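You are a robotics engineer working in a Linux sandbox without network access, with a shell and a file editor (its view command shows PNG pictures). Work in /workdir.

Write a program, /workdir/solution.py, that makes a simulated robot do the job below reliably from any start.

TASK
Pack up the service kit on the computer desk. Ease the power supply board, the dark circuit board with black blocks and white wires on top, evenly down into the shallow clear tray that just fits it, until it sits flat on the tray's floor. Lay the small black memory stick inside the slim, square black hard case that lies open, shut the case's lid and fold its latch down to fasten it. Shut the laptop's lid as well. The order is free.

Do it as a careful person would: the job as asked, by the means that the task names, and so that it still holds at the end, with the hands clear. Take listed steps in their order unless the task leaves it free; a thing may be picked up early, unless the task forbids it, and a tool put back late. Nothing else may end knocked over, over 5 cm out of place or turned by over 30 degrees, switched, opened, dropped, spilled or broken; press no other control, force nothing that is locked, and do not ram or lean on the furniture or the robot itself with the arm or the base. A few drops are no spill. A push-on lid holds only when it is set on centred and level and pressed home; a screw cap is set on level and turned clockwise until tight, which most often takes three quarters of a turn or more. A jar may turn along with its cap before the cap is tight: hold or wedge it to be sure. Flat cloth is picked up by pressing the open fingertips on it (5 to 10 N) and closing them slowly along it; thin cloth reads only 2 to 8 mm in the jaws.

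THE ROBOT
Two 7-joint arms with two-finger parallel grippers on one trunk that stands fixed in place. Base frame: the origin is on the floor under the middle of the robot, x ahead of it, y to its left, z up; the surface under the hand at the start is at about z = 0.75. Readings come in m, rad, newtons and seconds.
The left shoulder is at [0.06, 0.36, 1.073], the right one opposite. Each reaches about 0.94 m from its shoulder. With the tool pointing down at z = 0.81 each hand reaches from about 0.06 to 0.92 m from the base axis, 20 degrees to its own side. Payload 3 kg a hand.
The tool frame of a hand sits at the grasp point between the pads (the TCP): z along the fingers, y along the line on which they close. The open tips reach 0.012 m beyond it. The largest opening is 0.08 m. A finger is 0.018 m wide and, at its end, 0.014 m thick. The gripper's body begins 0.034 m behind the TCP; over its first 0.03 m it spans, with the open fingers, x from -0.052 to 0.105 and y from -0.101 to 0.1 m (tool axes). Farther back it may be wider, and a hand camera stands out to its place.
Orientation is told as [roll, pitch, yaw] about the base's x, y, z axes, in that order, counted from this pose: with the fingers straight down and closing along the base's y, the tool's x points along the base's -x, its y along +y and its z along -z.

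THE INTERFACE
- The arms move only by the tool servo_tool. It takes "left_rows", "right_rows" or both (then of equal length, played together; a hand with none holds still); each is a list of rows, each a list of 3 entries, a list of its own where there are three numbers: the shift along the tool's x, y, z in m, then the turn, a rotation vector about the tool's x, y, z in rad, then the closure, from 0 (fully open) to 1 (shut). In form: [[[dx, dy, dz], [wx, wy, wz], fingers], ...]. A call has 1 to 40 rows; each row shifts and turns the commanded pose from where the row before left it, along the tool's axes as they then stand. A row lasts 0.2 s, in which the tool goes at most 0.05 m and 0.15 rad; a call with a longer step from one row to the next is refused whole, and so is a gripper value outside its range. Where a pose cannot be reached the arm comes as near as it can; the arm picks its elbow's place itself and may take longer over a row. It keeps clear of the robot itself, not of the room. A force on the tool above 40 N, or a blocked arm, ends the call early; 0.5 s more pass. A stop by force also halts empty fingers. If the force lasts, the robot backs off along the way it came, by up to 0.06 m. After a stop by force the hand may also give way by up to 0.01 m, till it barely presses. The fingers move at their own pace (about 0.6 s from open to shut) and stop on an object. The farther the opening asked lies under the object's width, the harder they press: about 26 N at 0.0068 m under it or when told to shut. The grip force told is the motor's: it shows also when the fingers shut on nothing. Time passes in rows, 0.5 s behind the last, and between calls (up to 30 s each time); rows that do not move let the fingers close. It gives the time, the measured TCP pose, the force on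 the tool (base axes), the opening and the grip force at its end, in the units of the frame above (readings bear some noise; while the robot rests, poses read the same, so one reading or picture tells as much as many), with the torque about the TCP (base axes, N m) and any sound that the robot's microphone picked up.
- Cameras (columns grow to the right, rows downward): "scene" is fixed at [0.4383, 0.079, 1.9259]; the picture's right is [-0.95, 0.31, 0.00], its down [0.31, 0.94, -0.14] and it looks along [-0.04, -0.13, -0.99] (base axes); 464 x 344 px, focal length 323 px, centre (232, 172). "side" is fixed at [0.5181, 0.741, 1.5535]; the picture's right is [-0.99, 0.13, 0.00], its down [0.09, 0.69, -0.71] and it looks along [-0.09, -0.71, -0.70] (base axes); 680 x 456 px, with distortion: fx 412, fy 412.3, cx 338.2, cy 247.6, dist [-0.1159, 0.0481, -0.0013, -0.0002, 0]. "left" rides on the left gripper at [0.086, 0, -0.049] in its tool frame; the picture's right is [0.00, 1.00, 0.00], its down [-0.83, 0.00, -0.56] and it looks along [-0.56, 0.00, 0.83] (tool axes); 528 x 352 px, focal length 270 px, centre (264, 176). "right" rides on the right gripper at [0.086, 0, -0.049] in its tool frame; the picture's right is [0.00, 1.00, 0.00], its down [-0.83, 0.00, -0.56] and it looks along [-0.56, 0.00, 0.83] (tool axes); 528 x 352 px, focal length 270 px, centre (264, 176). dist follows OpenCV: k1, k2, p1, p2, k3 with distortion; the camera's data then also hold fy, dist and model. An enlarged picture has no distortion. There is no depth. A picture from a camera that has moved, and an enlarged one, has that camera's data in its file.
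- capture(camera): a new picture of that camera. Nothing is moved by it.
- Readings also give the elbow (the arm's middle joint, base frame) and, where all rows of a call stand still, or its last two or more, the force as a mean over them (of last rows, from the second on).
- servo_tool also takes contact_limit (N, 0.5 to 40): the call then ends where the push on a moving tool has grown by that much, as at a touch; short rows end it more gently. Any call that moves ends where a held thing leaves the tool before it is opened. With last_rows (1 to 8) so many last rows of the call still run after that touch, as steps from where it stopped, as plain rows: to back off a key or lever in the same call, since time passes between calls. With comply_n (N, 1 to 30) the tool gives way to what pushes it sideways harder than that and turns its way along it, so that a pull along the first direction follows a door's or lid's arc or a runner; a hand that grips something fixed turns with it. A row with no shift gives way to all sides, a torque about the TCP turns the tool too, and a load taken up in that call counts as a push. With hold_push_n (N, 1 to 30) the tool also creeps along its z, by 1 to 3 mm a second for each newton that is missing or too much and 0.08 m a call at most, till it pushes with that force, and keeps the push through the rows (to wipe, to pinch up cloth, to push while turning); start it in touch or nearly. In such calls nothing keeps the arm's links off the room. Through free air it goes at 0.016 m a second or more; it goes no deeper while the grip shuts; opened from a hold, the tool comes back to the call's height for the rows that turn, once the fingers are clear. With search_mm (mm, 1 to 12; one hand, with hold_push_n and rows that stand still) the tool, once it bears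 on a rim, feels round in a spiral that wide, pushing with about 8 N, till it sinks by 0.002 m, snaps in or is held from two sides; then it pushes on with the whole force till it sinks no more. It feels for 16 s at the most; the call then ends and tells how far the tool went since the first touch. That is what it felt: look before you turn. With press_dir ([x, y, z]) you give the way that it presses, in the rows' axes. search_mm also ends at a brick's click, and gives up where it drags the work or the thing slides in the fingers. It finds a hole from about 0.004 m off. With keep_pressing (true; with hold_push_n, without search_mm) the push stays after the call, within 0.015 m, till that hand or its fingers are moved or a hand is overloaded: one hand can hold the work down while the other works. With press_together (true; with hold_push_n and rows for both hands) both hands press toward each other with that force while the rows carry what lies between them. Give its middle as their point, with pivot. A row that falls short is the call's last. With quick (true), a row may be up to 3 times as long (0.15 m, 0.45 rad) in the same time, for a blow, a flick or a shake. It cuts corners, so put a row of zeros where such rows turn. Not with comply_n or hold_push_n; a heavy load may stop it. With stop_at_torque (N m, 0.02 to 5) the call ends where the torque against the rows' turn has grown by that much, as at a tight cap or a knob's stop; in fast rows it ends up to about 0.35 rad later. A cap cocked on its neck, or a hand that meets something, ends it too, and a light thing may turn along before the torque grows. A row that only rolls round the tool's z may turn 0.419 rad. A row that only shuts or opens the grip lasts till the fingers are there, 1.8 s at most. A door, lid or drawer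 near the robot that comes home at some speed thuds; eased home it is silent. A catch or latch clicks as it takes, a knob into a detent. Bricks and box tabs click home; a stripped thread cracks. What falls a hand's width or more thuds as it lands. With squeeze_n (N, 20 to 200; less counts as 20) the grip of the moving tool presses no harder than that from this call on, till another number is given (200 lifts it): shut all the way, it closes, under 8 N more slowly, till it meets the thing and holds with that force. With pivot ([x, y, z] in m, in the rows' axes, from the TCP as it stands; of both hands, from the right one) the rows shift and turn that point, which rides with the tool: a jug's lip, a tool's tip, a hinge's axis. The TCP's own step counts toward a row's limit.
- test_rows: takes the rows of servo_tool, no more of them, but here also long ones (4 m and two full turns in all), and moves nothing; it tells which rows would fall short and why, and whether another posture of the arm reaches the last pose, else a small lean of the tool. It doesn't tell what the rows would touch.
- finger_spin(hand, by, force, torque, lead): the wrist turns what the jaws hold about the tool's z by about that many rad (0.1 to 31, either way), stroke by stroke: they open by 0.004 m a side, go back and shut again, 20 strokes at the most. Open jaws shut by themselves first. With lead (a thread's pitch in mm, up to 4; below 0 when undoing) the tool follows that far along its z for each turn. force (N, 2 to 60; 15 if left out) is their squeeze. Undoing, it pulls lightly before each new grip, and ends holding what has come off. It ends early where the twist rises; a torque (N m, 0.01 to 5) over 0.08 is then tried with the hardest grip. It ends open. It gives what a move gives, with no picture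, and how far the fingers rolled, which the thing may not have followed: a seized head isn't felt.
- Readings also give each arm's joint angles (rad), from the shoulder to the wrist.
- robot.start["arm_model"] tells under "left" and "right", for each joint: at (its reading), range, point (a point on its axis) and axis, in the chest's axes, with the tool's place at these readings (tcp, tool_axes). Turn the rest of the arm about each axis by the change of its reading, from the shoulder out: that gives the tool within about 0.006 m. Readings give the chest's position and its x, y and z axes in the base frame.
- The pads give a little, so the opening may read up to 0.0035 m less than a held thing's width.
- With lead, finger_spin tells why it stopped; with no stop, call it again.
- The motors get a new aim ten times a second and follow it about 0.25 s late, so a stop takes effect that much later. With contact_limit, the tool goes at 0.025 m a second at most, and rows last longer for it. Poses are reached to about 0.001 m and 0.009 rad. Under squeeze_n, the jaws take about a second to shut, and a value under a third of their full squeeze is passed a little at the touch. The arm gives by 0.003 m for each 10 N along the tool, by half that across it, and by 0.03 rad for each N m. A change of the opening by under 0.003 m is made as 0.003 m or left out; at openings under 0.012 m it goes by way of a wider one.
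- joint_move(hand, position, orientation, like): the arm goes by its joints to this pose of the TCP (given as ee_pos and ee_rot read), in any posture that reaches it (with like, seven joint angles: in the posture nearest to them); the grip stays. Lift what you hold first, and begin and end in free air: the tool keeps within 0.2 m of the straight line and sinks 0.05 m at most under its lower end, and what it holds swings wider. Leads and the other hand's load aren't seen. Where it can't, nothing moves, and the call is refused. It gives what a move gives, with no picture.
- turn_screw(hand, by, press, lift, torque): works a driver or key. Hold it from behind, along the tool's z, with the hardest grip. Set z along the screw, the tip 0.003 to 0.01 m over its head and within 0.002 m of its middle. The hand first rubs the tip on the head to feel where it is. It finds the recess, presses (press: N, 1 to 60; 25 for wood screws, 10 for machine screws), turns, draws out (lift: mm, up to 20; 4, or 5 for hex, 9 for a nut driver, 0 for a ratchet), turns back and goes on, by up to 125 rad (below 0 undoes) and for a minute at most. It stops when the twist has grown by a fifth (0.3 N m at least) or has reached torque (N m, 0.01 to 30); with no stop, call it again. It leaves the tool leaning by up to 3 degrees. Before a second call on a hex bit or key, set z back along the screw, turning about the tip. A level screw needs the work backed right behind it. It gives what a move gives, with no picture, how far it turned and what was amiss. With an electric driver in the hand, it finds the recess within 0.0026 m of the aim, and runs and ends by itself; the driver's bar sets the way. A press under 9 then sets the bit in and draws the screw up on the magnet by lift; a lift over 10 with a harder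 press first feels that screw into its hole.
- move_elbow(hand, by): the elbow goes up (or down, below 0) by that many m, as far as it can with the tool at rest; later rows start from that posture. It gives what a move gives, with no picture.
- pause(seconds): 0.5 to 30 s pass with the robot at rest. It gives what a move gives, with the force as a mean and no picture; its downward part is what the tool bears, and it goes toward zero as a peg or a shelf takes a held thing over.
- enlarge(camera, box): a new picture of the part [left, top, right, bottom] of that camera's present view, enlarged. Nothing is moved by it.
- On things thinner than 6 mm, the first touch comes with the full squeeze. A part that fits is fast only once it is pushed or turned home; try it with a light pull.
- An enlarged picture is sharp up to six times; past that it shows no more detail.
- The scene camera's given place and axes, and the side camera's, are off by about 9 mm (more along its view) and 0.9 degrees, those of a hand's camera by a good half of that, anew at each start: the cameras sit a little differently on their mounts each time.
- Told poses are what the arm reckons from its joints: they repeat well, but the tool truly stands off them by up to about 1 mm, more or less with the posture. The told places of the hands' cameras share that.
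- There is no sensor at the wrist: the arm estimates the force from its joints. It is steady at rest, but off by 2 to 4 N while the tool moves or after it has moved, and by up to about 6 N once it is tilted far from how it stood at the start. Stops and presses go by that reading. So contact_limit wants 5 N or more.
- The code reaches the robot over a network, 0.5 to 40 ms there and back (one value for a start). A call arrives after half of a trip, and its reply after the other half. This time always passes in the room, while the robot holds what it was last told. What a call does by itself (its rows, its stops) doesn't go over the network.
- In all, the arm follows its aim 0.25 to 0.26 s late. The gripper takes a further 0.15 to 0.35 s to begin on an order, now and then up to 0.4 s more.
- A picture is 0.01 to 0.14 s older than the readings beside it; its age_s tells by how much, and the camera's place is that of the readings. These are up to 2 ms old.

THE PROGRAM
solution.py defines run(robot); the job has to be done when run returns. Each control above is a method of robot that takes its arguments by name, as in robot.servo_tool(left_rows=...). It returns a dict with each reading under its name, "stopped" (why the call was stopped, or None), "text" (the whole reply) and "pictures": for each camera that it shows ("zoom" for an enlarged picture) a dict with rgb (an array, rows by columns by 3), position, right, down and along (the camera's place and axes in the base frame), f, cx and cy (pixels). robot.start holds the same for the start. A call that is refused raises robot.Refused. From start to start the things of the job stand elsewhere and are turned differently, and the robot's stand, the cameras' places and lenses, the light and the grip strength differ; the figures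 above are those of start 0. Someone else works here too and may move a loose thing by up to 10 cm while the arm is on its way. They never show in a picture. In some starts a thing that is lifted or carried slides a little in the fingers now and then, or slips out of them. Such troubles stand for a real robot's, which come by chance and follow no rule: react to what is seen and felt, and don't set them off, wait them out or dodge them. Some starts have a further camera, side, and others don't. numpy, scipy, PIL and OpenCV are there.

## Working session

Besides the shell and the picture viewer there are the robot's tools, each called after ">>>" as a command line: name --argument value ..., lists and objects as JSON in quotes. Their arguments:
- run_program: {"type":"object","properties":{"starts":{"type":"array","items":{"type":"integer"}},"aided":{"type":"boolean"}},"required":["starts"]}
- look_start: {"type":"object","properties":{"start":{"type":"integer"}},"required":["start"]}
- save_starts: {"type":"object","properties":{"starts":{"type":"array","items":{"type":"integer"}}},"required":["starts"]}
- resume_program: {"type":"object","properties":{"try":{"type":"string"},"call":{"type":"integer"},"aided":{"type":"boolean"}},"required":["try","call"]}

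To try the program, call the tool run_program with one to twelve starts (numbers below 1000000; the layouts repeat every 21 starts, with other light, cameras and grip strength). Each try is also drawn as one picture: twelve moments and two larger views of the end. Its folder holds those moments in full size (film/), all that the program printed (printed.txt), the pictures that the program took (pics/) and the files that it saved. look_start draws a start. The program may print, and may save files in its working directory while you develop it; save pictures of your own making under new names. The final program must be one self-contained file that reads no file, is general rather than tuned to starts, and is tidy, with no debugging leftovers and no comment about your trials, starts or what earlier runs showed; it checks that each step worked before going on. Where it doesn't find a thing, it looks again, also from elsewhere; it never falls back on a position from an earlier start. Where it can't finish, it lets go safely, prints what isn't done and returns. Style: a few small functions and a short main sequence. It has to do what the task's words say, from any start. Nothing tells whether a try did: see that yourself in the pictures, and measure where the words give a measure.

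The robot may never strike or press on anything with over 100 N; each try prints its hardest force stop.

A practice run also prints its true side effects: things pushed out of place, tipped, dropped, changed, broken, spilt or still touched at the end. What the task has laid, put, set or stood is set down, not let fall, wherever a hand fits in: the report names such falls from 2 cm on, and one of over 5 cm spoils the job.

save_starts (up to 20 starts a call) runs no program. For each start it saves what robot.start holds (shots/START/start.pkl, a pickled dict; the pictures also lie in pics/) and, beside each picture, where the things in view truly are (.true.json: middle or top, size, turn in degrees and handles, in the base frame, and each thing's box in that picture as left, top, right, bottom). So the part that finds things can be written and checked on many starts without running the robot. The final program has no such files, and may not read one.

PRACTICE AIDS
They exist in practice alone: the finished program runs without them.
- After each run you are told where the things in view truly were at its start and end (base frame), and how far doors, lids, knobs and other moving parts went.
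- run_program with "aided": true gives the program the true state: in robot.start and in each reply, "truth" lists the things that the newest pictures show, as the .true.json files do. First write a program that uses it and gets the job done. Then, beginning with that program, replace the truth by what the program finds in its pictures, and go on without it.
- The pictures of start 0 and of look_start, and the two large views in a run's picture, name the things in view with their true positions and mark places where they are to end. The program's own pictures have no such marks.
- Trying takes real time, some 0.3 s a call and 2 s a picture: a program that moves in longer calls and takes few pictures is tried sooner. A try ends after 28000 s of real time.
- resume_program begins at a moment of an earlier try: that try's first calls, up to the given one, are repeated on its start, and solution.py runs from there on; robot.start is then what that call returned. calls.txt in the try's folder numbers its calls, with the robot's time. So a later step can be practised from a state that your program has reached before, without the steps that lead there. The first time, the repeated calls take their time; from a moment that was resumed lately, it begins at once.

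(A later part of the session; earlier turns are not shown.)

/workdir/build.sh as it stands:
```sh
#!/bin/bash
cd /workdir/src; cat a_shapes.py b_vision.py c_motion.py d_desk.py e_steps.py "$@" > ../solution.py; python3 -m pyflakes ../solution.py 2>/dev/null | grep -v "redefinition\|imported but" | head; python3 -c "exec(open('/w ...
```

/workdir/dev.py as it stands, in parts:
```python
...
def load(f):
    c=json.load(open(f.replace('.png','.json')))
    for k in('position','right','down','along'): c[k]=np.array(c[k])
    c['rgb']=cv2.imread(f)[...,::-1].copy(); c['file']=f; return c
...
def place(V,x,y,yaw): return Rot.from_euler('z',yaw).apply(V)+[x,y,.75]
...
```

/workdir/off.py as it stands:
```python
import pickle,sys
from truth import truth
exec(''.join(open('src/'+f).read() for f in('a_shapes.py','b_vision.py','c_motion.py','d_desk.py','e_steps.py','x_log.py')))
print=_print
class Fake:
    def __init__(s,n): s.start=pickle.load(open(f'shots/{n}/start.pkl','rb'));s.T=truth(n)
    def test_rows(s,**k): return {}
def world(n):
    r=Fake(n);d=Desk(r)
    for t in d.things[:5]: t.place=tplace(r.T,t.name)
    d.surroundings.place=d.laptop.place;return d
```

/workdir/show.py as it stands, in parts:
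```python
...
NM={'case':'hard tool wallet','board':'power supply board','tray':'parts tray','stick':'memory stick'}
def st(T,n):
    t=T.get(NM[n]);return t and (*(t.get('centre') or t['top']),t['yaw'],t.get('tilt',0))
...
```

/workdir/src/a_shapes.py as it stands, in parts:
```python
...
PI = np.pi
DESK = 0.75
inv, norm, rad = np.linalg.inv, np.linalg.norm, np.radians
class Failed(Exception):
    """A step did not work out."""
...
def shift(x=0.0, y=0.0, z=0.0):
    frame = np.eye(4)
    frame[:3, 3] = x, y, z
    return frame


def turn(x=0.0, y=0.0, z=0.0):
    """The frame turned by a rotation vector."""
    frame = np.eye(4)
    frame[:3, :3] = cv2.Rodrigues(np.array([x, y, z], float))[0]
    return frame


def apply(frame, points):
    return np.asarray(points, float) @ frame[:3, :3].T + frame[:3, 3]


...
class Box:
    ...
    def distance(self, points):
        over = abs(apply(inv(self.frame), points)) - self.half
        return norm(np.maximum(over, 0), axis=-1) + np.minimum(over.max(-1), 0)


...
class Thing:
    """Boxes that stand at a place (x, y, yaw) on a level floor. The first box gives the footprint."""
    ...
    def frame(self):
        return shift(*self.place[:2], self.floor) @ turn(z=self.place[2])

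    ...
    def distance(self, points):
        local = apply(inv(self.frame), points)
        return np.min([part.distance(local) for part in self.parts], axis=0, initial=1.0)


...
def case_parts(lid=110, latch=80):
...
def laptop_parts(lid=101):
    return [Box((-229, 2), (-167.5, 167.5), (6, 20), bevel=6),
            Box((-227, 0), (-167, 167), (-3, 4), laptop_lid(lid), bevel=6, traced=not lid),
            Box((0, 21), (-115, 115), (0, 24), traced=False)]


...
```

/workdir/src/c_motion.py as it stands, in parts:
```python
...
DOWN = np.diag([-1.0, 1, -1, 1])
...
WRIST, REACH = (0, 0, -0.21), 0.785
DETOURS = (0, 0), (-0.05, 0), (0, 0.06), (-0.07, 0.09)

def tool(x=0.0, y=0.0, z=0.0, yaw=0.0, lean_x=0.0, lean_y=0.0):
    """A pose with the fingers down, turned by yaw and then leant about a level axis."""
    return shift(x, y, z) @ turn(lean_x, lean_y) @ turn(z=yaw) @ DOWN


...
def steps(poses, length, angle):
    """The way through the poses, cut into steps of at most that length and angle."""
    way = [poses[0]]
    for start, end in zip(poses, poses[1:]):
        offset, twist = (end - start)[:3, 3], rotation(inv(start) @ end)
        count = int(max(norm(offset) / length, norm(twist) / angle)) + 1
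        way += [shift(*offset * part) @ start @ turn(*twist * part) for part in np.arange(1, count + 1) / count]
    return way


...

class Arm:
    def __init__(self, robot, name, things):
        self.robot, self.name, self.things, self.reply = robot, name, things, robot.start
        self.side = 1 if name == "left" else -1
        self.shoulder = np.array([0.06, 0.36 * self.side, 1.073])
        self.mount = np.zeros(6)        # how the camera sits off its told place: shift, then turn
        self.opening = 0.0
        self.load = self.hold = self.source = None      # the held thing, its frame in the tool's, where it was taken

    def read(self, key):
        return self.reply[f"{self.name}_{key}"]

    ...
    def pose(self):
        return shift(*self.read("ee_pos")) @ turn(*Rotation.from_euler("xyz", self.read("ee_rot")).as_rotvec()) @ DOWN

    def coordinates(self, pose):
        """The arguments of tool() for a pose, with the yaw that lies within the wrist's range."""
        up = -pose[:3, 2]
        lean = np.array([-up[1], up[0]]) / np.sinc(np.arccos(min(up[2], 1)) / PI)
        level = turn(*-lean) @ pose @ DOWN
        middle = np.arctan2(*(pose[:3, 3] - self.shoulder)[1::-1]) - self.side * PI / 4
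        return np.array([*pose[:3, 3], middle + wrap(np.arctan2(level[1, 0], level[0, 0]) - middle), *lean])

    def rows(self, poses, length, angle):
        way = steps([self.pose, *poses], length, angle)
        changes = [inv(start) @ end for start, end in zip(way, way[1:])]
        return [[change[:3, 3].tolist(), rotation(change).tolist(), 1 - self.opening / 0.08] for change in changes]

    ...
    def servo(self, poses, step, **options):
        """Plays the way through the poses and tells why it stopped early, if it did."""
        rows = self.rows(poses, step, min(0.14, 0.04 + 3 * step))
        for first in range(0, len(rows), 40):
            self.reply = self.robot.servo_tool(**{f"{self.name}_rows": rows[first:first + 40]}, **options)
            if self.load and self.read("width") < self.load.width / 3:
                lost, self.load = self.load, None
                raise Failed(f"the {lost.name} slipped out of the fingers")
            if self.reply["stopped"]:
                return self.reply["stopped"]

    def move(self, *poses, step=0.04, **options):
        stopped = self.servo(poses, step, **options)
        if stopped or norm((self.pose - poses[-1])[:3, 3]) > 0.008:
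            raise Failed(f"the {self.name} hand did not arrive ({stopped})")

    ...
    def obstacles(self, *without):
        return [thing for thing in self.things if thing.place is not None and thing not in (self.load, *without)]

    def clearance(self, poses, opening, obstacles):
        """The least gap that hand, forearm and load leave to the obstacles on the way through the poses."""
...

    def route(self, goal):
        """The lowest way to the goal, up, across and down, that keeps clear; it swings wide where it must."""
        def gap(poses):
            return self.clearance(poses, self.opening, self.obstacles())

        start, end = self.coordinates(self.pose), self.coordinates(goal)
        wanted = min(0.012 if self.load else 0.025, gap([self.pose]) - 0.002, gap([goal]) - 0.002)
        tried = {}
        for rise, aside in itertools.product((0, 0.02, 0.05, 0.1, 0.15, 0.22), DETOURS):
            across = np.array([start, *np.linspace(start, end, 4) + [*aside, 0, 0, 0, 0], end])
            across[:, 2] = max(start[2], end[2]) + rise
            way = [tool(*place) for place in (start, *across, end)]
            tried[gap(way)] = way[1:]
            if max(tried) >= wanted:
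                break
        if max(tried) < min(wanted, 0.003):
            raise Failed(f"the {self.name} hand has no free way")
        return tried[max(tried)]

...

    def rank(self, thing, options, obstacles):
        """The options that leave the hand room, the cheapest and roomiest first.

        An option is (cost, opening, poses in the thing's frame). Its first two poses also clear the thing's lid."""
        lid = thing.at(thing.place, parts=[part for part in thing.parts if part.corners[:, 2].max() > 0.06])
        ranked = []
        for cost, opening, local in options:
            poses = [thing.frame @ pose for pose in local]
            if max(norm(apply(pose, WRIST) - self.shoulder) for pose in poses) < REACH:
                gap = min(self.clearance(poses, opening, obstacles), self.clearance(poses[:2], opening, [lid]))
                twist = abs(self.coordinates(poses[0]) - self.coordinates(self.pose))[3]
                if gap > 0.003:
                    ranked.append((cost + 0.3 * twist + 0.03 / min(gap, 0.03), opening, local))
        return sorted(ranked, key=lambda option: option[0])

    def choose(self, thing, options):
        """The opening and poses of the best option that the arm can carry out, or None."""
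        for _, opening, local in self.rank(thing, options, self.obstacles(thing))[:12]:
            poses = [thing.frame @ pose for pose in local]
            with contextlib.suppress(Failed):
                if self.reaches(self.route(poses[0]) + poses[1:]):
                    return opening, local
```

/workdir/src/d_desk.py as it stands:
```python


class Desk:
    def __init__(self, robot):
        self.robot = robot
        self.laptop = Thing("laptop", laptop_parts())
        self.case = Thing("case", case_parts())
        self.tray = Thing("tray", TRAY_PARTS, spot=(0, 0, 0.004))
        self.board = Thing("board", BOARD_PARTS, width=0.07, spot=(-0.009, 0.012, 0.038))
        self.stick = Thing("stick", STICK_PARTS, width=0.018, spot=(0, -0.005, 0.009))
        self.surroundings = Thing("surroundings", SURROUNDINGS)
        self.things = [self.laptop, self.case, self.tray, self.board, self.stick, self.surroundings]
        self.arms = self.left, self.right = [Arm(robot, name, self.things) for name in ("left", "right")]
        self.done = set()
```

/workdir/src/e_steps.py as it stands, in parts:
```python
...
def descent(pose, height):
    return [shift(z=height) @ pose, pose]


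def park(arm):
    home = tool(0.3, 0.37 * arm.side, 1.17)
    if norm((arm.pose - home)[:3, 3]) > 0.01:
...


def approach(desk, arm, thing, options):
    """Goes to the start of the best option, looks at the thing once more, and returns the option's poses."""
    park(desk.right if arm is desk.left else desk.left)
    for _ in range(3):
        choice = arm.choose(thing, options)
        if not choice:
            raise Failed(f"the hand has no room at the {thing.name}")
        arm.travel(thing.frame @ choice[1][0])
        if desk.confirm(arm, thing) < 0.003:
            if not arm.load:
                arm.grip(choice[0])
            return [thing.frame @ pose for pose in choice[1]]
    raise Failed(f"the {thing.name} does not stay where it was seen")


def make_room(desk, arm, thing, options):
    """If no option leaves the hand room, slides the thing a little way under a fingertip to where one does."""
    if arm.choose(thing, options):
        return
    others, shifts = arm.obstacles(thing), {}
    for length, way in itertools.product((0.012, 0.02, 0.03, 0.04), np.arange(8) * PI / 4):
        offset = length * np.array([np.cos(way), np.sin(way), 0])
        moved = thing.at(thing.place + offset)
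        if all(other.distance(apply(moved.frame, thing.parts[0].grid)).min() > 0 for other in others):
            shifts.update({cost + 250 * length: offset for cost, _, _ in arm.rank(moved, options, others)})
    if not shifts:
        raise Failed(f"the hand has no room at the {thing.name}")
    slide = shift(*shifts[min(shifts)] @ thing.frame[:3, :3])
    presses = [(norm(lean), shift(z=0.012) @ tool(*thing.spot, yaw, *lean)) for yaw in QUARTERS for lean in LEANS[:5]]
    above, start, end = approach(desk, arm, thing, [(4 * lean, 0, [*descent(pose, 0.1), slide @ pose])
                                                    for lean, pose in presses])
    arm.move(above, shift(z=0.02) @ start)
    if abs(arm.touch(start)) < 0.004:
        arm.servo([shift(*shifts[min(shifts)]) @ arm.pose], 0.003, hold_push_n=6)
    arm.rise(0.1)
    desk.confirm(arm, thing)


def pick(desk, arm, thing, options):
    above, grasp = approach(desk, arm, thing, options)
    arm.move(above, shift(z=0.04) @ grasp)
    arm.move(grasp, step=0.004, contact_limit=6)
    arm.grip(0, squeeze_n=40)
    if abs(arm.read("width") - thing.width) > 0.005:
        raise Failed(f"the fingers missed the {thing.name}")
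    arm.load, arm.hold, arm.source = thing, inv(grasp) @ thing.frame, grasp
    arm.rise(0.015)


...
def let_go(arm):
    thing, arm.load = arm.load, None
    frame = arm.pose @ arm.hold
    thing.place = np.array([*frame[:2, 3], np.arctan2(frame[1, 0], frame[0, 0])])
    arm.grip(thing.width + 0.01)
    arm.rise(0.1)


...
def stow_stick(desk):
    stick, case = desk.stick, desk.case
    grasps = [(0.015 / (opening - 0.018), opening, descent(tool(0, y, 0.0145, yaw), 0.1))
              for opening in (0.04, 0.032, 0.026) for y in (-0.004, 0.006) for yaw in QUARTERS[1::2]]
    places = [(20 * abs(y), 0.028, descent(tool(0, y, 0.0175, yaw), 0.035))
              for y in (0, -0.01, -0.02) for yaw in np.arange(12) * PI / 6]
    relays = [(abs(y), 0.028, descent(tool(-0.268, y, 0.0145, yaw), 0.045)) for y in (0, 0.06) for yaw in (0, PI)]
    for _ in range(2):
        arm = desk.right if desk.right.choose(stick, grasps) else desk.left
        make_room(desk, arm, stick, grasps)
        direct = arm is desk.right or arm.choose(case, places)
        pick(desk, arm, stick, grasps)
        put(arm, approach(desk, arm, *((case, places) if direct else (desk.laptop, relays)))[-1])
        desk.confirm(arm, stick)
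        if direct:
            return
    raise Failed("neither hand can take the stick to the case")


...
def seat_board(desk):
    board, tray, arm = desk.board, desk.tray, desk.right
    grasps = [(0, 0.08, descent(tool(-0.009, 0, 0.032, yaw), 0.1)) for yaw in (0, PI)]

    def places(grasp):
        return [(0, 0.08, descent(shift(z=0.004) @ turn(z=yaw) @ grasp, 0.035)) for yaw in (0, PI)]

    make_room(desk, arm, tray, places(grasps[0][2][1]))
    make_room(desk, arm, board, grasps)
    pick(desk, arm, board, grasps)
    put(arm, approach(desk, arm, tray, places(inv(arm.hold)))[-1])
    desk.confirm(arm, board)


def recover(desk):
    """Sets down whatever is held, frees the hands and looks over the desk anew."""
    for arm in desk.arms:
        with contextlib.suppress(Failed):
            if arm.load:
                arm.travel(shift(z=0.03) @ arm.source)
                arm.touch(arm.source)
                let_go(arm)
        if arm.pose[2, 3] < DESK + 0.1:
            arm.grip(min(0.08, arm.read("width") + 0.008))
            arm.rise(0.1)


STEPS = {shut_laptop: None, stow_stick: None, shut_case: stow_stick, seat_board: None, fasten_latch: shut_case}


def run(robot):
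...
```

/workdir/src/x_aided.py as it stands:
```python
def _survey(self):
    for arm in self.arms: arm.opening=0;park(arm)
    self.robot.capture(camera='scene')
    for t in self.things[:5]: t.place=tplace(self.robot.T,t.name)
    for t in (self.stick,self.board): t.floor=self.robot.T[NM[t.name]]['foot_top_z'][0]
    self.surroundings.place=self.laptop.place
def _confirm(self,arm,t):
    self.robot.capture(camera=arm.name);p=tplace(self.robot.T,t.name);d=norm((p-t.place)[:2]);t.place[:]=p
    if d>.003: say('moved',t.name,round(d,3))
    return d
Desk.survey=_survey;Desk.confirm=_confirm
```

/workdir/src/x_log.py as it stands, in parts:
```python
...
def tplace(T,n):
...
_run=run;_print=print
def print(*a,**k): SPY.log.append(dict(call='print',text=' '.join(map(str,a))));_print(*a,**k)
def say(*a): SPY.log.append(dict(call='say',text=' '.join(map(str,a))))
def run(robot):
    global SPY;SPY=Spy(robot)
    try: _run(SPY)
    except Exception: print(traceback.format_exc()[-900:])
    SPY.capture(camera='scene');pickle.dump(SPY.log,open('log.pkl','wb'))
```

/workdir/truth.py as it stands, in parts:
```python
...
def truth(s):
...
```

```bash
cd /workdir && python3 - <<'E'
import re
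s=open('src/c_motion.py').read()
def sub(a,b):
    global s
    assert a in s,a
    s=s.replace(a,b)
sub('''            if self.load and self.read("width") < self.load.width / 3:
                lost, self.load = self.load, None
                raise Failed(f"the {lost.name} slipped out of the fingers")
''','''            if self.load and abs(self.read("width") - self.load.width) > 0.007:
                lost, self.load = self.load, None
                raise Failed(f"the {lost.name} slipped in the fingers")
''')
a=s.index('    def route');b=s.index('    def rank')
s=s[:a]+'''    def within_reach(self, poses):
        return all(norm(apply(pose, WRIST) - self.shoulder) < REACH for pose in poses)

    def route(self, goal):
        """The lowest way to the goal, up, across and down, that keeps clear; it swings wide where it must."""
        def gap(poses):
            return self.clearance(poses, self.opening, self.obstacles())

        start, end = self.coordinates(self.pose), self.coordinates(goal)
        wanted = min(0.012 if self.load else 0.025, gap([self.pose]) - 0.002, gap([goal]) - 0.002)
        tried = {-1.0: None}
        for rise, aside in itertools.product((0, 0.02, 0.04, 0.07, 0.11, 0.16, 0.22), DETOURS):
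            across = np.array([start, *np.linspace(start, end, 4) + [*aside, 0, 0, 0, 0], end])
            across[:, 2] = np.maximum(across[:, 2], min(start[2], end[2]) + rise)
            way = [tool(*place) for place in (start, *across, end)]
            if self.within_reach(way[2:-2]):
                tried[gap(way)] = way[1:]
            if max(tried) >= wanted:
                break
        if max(tried) < min(wanted, 0.003):
            raise Failed(f"the {self.name} hand has no free way")
        return tried[max(tried)]

    def tuck_elbow(self):
        """The elbow drifts sideways while the hand turns; this brings it back over the arm, clear of the wall."""
        joints = np.array(self.read("joint angles"))
        if abs(joints[2]) > 0.2:
            with contextlib.suppress(self.robot.Refused):
                self.reply = self.robot.joint_move(hand=self.name, position=self.read("ee_pos"),
                                                   orientation=self.read("ee_rot"),
                                                   like=(joints * [1, 1, -1, 1, 1, 1, 1]).tolist())

    def travel(self, goal):
        step = 0.015 if self.load else 0.04
        way = steps([self.pose, *self.route(goal)], step * 0.9, 0.125)
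        for first in range(1, len(way), 7):
            self.move(*way[first:first + 7], step=step)
            self.tuck_elbow()

'''+s[b:]
sub('''            if max(norm(apply(pose, WRIST) - self.shoulder) for pose in poses) < REACH:
''','''            wrist, twist = self.coordinates(poses[0])[3] - [self.heading(poses[0]), self.coordinates(self.pose)[3]]
            if self.within_reach(poses) and abs(wrist) < 2.65:
''')
sub('''                twist = abs(self.coordinates(poses[0]) - self.coordinates(self.pose))[3]
''','')
sub('cost + 0.3 * twist +','cost + 0.2 * abs(twist) + 0.1 * wrist ** 2 +')
sub('''        middle = np.arctan2(*(pose[:3, 3] - self.shoulder)[1::-1]) - self.side * PI / 4
''','''        middle = self.heading(pose)
''')
sub('''    def coordinates''','''    def heading(self, pose):
        """The yaw at which the wrist stands in the middle of its range."""
        return np.arctan2(*(pose[:3, 3] - self.shoulder)[1::-1]) - self.side * PI / 4

    def coordinates''')
sub('self.rows(poses, step, min(0.14, 0.04 + 3 * step))','self.rows(poses, step, 0.14)')
sub('count = int(max(norm(offset) / length, norm(twist) / angle)) + 1','count = int(np.ceil(max(norm(offset) / length, norm(twist) / angle) - 1e-6))')
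open('src/c_motion.py','w').write(s)

s=open('src/e_steps.py').read()
sub('''    arm.move(grasp, step=0.004, contact_limit=6)
''','''    arm.servo([grasp], 0.003, contact_limit=6)
    if (arm.pose - grasp)[2, 3] > 0.003:
        raise Failed(f"the fingers met something on their way to the {thing.name}")
''')
sub('arm.grip(thing.width + 0.01)','arm.grip(arm.read("width") + 0.007)')
sub('tool(-0.009, 0, 0.032, yaw)','tool(-0.009, 0, 0.034, yaw)')
sub('''    relays = [(abs(y), 0.028, descent(tool(-0.268, y, 0.0145, yaw), 0.045)) for y in (0, 0.06) for yaw in (0, PI)]
''','''    relays = [(abs(y) - 100 * x, 0.026, descent(tool(x, y, 0.0145, yaw), 0.045))
              for x in (-0.265, -0.275) for y in (0, 0.06) for yaw in np.arange(8) * PI / 4]
    front = Thing("front of the desk", [], place=desk.laptop.place)
''')
sub('(desk.laptop, relays)','(front, relays)')
sub('desk.right if desk.right.choose(stick, grasps) else desk.left','desk.right if desk.right.rank(stick, grasps, desk.right.obstacles(stick)) else desk.left')
sub('''    park(desk.right if arm is desk.left else desk.left)
    for _ in range(3):
        choice = arm.choose(thing, options)
''','''    for _ in range(3):
        choice = choose(desk, arm, thing, options)
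''')
sub('    if arm.choose(thing, options):','    if choose(desk, arm, thing, options):')
sub('arm.choose(case, places)','choose(desk, arm, case, places)')
sub('''def approach(''','''def choose(desk, arm, thing, options):
    park(desk.right if arm is desk.left else desk.left)
    return arm.choose(thing, options)


def approach(''')
a=s.index('def recover');b=s.index('STEPS =')
s=s[:a]+'''def recover(desk):
    """Sets down whatever is held or caught in the fingers, and lifts the hands clear."""
    for arm in desk.arms:
        with contextlib.suppress(Failed):
            if arm.load:
                arm.rise(0.02)
                arm.travel(shift(z=0.015) @ arm.source)
        arm.load = None
        if arm.opening == 0 and arm.read("width") > 0.002:
            arm.touch(shift(z=DESK + 0.02 - arm.pose[2, 3]) @ arm.pose)
            arm.grip(min(0.08, arm.read("width") + 0.007))
        if arm.pose[2, 3] < DESK + 0.1:
            arm.rise(0.1)


'''+s[b:]
open('src/e_steps.py','w').write(s)
s=open('src/x_aided.py').read()
sub("def _confirm(self,arm,t):\n","def _confirm(self,arm,t):\n    if not t.parts: return 0\n")
open('src/x_aided.py','w').write(s)
s=open('src/x_log.py').read()
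sub("print(traceback.format_exc()[-900:])","say(traceback.format_exc());print('CRASH',traceback.format_exc()[-150:])")
sub("_print(*a,**k)","_print(' '.join(map(str,a))[:100])")
open('src/x_log.py','w').write(s)
E
cat > offplan.py <<'E'
# kinematic dry run of the planner
exec(open('off.py').read())
from multiprocessing import Pool
def setp(a,p):
    a.reply=dict(a.reply);a.reply[a.name+'_ee_pos']=p[:3,3].tolist();a.reply[a.name+'_ee_rot']=Rotation.from_matrix((p@DOWN)[:3,:3]).as_euler('xyz').tolist()
def servo(a,poses,step,**k):
    if 'hold_push_n' in k: t=sys._getframe(1).f_locals['thing'];d=(poses[-1]-a.pose)[:2,3];t.place[:2]+=d;OUT.append(f'drag {t.name} {norm(d)*1e3:.0f}')
    if a.load:
        h=max(p[2,3] for p in poses)-DESK
        if h>.11: OUT.append(f'high {a.load.name}')
    setp(a,poses[-1]);a.reply['heard']='click'
def touch(a,p,force=6): setp(a,p);return 0
def grip(a,o,**k):
    a.opening=o;a.reply=dict(a.reply);a.reply[a.name+'_width']=o
    if 'squeeze_n' in k: t=sys._getframe(1).f_locals['thing'];a.reply[a.name+'_width']=t.width;OUT.append(a.name[0]+':'+t.name)
Arm.servo=servo;Arm.touch=touch;Arm.grip=grip;Arm.tuck_elbow=lambda a:None
def survey(d):
    for a in d.arms: a.opening=0;park(a)
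Desk.survey=survey;Desk.confirm=lambda *a,**k:0
def print(*a): OUT.append(' '.join(map(str,a)))
def go(n):
    global OUT,Desk;OUT=[];d=world(n%21);D=Desk;Desk=lambda r:d;t0=time.time()
    if n>20: shuffle(d,n)
    try: _run(None)
    except Exception as e: OUT.append('CRASH '+traceback.format_exc()[-300:])
    Desk=D
    return f'{n} {time.time()-t0:.0f}s '+' | '.join(dict.fromkeys(OUT))
def shuffle(d,n):
    g=np.random.default_rng(n);o=d.laptop.place
    for t in (d.case,d.tray,d.board): t.place=None
    while True:
        for t in (d.case,d.tray,d.board): t.place=o+[g.uniform(-.24,.05 if t is not d.tray else .11),g.uniform(-.64 if t is not d.case else -.5,-.255),g.uniform(-PI,PI)]
        if all(min(x.distance(apply(t.frame,p.grid)).min() for p in t.parts for x in d.things if x is not t)>.015 and norm(t.place[:2]-[.06,-.36])<.77 for t in (d.case,d.tray,d.board)): break
    while True:
        d.stick.place=o+[g.uniform(-.285,-.12),g.uniform(0,.295),g.uniform(-PI,PI)]
        if min(x.distance(apply(d.stick.frame,p.grid)).min() for p in d.stick.parts for x in d.things if x is not d.stick)>.006: break
if __name__=='__main__':
    for r in Pool(8).map(go,eval(sys.argv[1]),1): _print(r)
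E
nproc; python3 offplan.py "range(21)" | cut -c1-250
```

```text
2
0 7s l:stick | drag tray 20 | r:board
1 11s drag stick 20 | l:stick | drag tray 20 | r:board
2 13s l:stick | high stick | r:board
3 8s l:stick | r:board
4 6s l:stick | r:board
5 9s r:stick | drag board 30 | r:board
6 11s drag stick 20 | l:stick | r:board
7 6s l:stick | r:stick | r:board
8 8s l:stick | r:stick | r:board
9 8s r:stick | drag board 20 | r:board
10 10s r:stick | high stick | r:board
11 7s l:stick | r:board
12 7s r:stick | r:board
13 10s r:stick | high stick | r:board
14 10s drag stick 20 | l:stick | r:board
15 11s l:stick | high stick | r:board
16 8s r:stick | r:board
17 10s l:stick | r:stick | high stick | drag tray 20 | r:board
18 8s l:stick | r:board
19 9s shut_laptop: the case's lid stands in the way of the laptop's | l:stick | high stick | r:board
20 7s drag stick 30 | l:stick | r:board
```

```bash
cd /workdir && cat > ed.py <<'E'
class Ed:
    def __init__(s,f): s.f='/workdir/src/'+f
    def __enter__(s): s.s=open(s.f).read();return s
    def __exit__(s,t,*a):
        if t is None: open(s.f,'w').write(s.s)
    def __call__(s,a,b):
        assert a in s.s,a
        s.s=s.s.replace(a,b)
    def span(s,a,b,new):
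        i=s.s.index(a);j=s.s.index(b,i) if b else len(s.s);s.s=s.s[:i]+new+s.s[j:]
E
python3 - <<'E'
from ed import Ed
with Ed('c_motion.py') as e:
    e('DETOURS = (0, 0), (-0.05, 0), (0, 0.06), (-0.07, 0.09)','''DETOURS = ([(aside, aside) for aside in ((0, 0), (-0.05, 0), (0, 0.06), (-0.07, 0.09))]     # beside start and goal
           + [((0, 0), (x, y)) for x in (0.14, -0.14, 0.2, -0.2) for y in (0, -0.05)])''')
    e('for rise, aside in','for rise, asides in')
    e('''            across = np.array([start, *np.linspace(start, end, 4) + [*aside, 0, 0, 0, 0], end])
''','''            across = np.array([start, *np.linspace(start, end, 4), end])
            across[1:-1, :2] += np.linspace(*asides, 4)
''')
    e('if self.within_reach(way[2:-2]):','if self.within_reach(way[2:-2]) and across[:, 0].min() >= nearest:')
    e('''        tried = {-1.0: None}
''','''        nearest = min(start[0], end[0], self.things[0].place[0] + FRONT + 0.035) if self.load else 0.0
        tried = {-1.0: None}
''')
with Ed('a_shapes.py') as e:
    e('# What the hands keep','FRONT = -0.3\n# What the hands keep')
with Ed('d_desk.py') as e:
    e('class Desk:','''CAMERA, SIGHT = np.array([0.086, 0, -0.049]), np.array([-0.56, 0, 0.828])
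TOURS = {"left": [(-0.15, 0.12, 0.9, 0.3, 0.44), (-0.15, 0.02, 0, 0.2, 0.44),
                  (-0.15, 0.1, -1.57, 0.3, 0.44), (-0.18, 0.15, -2.8, 0.4, 0.44)],
         "right": [(-0.08, -0.44, -1.5, 0.15, 0.5), (-0.1, -0.2, 0, 0.3, 0.5), (-0.08, -0.46, 0, 0.3, 0.5),
                   (-0.08, -0.44, 1.57, 0.45, 0.5), (-0.08, -0.44, 2.9, 0.4, 0.5)]}


def viewpoint(x, y, yaw, pitch, distance):
    """The tool's pose at which its camera looks at a point of the desk."""
    return shift(x, y) @ turn(z=yaw) @ turn(y=pitch) @ DOWN @ shift(*-(CAMERA + distance * SIGHT))


class Desk:''')
with Ed('x_aided.py') as e:
    e("    self.surroundings.place=self.laptop.place\n","""    self.surroundings.place=self.laptop.place
    for arm in self.arms:
        self.robot.capture(camera=arm.name)
        for v in TOURS[arm.name]:
            arm.travel(self.laptop.frame@viewpoint(*v));self.robot.capture(camera=arm.name)
        park(arm)
    for t in self.things[:5]: t.place[:]=tplace(self.robot.T,t.name)
""")
with Ed('e_steps.py') as e:
    e('''    arm.servo([grasp], 0.003''','''    if desk.confirm(arm, thing) > 0.003:
        raise Failed(f"the {thing.name} has been moved")
    arm.servo([grasp], 0.003''')
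    e('''    arm.rise(0.015)
''','''    desk.robot.capture(camera=arm.name)
    arm.rise(0.015)
    desk.robot.capture(camera=arm.name)
''')
    e('''    laptop.parts = laptop_parts(0)
''','''    laptop.parts = laptop_parts(0)
    desk.confirm(arm, laptop)
''')
    e('''    case.parts = case_parts(0)
''','''    case.parts = case_parts(0)
    desk.confirm(arm, case)
''')
E
python3 offplan.py "(2,10,13,15,17,19)" | cut -c1-250; ./build.sh x_log.py x_aided.py
cat > rep.py <<'E'
import pickle,sys,glob,numpy as np
from show import st,NM
from scipy.spatial.transform import Rotation as R
for f in sorted(glob.glob(f'runs/{sys.argv[1]}_*/log.pkl'),key=lambda f:int(f.split('start')[1].split('/')[0])):
    L=pickle.load(open(f,'rb'));C=[e for e in L if 'o' in e];T=C[-1]['T'];s=f.split('start')[1].split('/')[0]
    from truth import truth
    wall=truth(int(s)%21)['laptop lid']['pivot'][1]-.72
    gap=min(e['o']['right_elbow'][1]-wall for e in C if 'right_elbow' in e['o'])
    odd={k:v for e in C for k,v in e['o'].items() if not k.startswith(('left_','right_','chest','stopped','left hand','right hand')) and k not in('t','text','heard','arm_model')}
    print(s,'elbow gap %.3f'%gap,'tucks',sum(e['call']=='joint_move' for e in C),str(odd)[:150])
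    prev=None
    for k,e in enumerate(C):
        if e['call']!='servo_tool' or not T: continue
        h='left' if 'left_rows' in e['args'] else 'right';o=e['o'];w=o[h+'_width']
        n='board' if abs(w-.07)<.002 else 'stick' if abs(w-.0175)<.002 else None
        if not n or NM[n] not in e['seen']: prev=prev if n else None;continue
        t=st(e['T'],n);rel=np.r_[R.from_euler('z',-o[h+'_ee_rot'][2]).apply(np.array(t[:3])-o[h+'_ee_pos'])*1e3,t[4]]
        if prev is not None and abs(rel-prev).max()>2.5: print('    slide',k,n,e['stack'][-3],prev.round(),rel.round())
        prev=rel
E
```

```text
2 1s l:stick | CRASH Traceback (most recent call last):
  File "/workdir/offplan.py", line 24, in go
    try: _run(None)
         ~~~~^^^^^^
  File "<string>", line 717, in run
  File "<string>", line 640, in stow_stick
  File "<string>", line 586, in pick
AttributeError: 'Fake' object has no attribute 'capture'

10 1s r:stick | CRASH Traceback (most recent call last):
  File "/workdir/offplan.py", line 24, in go
    try: _run(None)
         ~~~~^^^^^^
  File "<string>", line 717, in run
  File "<string>", line 640, in stow_stick
  File "<string>", line 586, in pick
AttributeError: 'Fake' object has no attribute 'capture'

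13 1s r:stick | CRASH Traceback (most recent call last):
  File "/workdir/offplan.py", line 24, in go
    try: _run(None)
         ~~~~^^^^^^
  File "<string>", line 717, in run
  File "<string>", line 640, in stow_stick
  File "<string>", line 586, in pick
AttributeError: 'Fake' object has no attribute 'capture'

15 2s l:stick | CRASH Traceback (most recent call last):
  File "/workdir/offplan.py", line 24, in go
    try: _run(None)
         ~~~~^^^^^^
  File "<string>", line 717, in run
  File "<string>", line 640, in stow_stick
  File "<string>", line 586, in pick
AttributeError: 'Fake' object has no attribute 'capture'

17 1s l:stick | CRASH Traceback (most recent call last):
  File "/workdir/offplan.py", line 24, in go
    try: _run(None)
         ~~~~^^^^^^
  File "<string>", line 717, in run
  File "<string>", line 640, in stow_stick
  File "<string>", line 586, in pick
AttributeError: 'Fake' object has no attribute 'capture'

19 1s shut_laptop: the case's lid stands in the way of the laptop's | l:stick | CRASH Traceback (most recent call last):
  File "/workdir/offplan.py", line 24, in go
    try: _run(None)
         ~~~~^^^^^^
  File "<string>", line 717, in run
  File "<string>", line 640, in stow_stick
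  File "<string>", line 586, in pick
AttributeError: 'Fake' object has no attribute 'capture'

774 ../solution.py
```

```bash
cd /workdir && sed -i 's/    def test_rows(s,\*\*k): return {}/    def test_rows(s,**k): return {}\n    capture=test_rows/' off.py && sed -i "s/traceback.format_exc()\[-300:\]/repr(e)/; s/Pool(8)/Pool(2)/; s/    for a in d.arms: a.opening=0;park(a)/    for a in d.arms:\n        a.opening=0;park(a)\n        for v in TOURS[a.name]: a.travel(d.laptop.frame@viewpoint(*v))\n        park(a)/" offplan.py && python3 offplan.py "(2,5,10,13,15,17,19)" | cut -c1-200
```

```text
2 4s l:stick | high stick | r:board
5 3s r:stick | drag board 30 | r:board
10 5s r:stick | high stick | r:board
13 3s r:stick | high stick | r:board
15 4s l:stick | high stick | r:board
17 3s l:stick | r:stick | drag tray 20 | r:board
19 4s shut_laptop: the case's lid stands in the way of the laptop's | l:stick | high stick | r:board
```

```bash
cd /workdir && python3 - <<'E'
from ed import Ed
with Ed('c_motion.py') as e:
    e.span('DETOURS =','\n\ndef tool','')
    e('''class Arm:''','''def detours(start, end, height_cost):
    """Ways up, across and down between two sets of tool coordinates, bent aside at random, the shortest first."""
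    random, ways = np.random.default_rng(0), []
    for rise, spread in itertools.product((0, 0.025, 0.05, 0.1, 0.16, 0.22), np.linspace(0, 0.13, 150)):
        way = np.array([start, start, *np.linspace(start, end, 4), end, end])
        way[2:-2, :2] += spread * (random.normal(size=(4, 2)) + random.normal(size=2)) * (random.random((4, 1)) < 0.7)
        way[1:-1, 2] = np.maximum(way[1:-1, 2], min(start[2], end[2]) + rise)
        ways.append(way)
    return sorted(ways, key=lambda way: norm(np.diff(way[:, :3], axis=0), axis=1).sum() + height_cost * way[:, 2].max())


class Arm:''')
    e.span('    def route','    def tuck','''    def route(self, goal):
        """The shortest free way to the goal. A load stays low and over the desk."""
        def gap(*poses):
            return self.clearance(poses, self.opening, self.obstacles())

        start, end = self.coordinates(self.pose), self.coordinates(goal)
        wanted = min(0.01 if self.load else 0.025, gap(self.pose) - 0.003, gap(goal) - 0.003)
        nearest = min(start[0], end[0], self.things[0].place[0] + FRONT + 0.035 if self.load else 0.25)
        for way in detours(start, end, 10 if self.load else 0):
            poses = [tool(*place) for place in way]
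            if (way[:, 0].min() >= nearest and self.within_reach(poses[2:-2])
                    and all(gap(*leg) >= wanted for leg in zip(poses, poses[1:]))):
                return poses[1:]
        raise Failed(f"the {self.name} hand has no free way")

''')
E
python3 offplan.py "(2,5,10,13,15,17,19,*range(30,50))" | cut -c1-200
```

```text
2 16s l:stick | high stick | r:board
5 5s r:stick | drag board 30 | r:board
10 12s r:stick | high stick | r:board
13 11s r:stick | high stick | r:board
15 11s l:stick | r:board
17 8s l:stick | r:stick | drag tray 20 | r:board
19 18s shut_laptop: the case's lid stands in the way of the laptop's | l:stick | high stick | r:board
30 3s l:stick | r:board
31 4s l:stick | r:board
32 7s r:stick | r:board
33 5s l:stick | drag tray 20 | r:board
34 14s stow_stick: the hand has no room at the stick | r:board | Not done: shut the case | Not done: stow the stick | Not done: fasten the latch
35 16s l:stick | r:board | fasten_latch: the hand has no room at the case | Not done: fasten the latch
36 6s l:stick | r:stick | r:board
37 8s l:stick | r:stick | drag board 20 | r:board
38 7s l:stick | r:stick | r:board
39 14s l:stick | r:stick | r:board
40 7s drag stick 12 | l:stick | r:stick | r:board
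41 18s l:stick | high stick | r:board
42 9s drag stick 12 | l:stick | r:stick | r:board
43 12s r:stick | high stick | r:board
44 17s l:stick | r:stick | high stick | r:board
45 4s l:stick | r:board
46 8s l:stick | r:board
47 21s l:stick | r:stick | high stick | r:board | fasten_latch: the hand has no room at the case | Not done: fasten the latch
48 7s r:stick | r:board
49 8s l:stick | r:stick | r:board
```

```bash
cd /workdir && ./build.sh x_log.py x_aided.py
```

```text
776 ../solution.py
```

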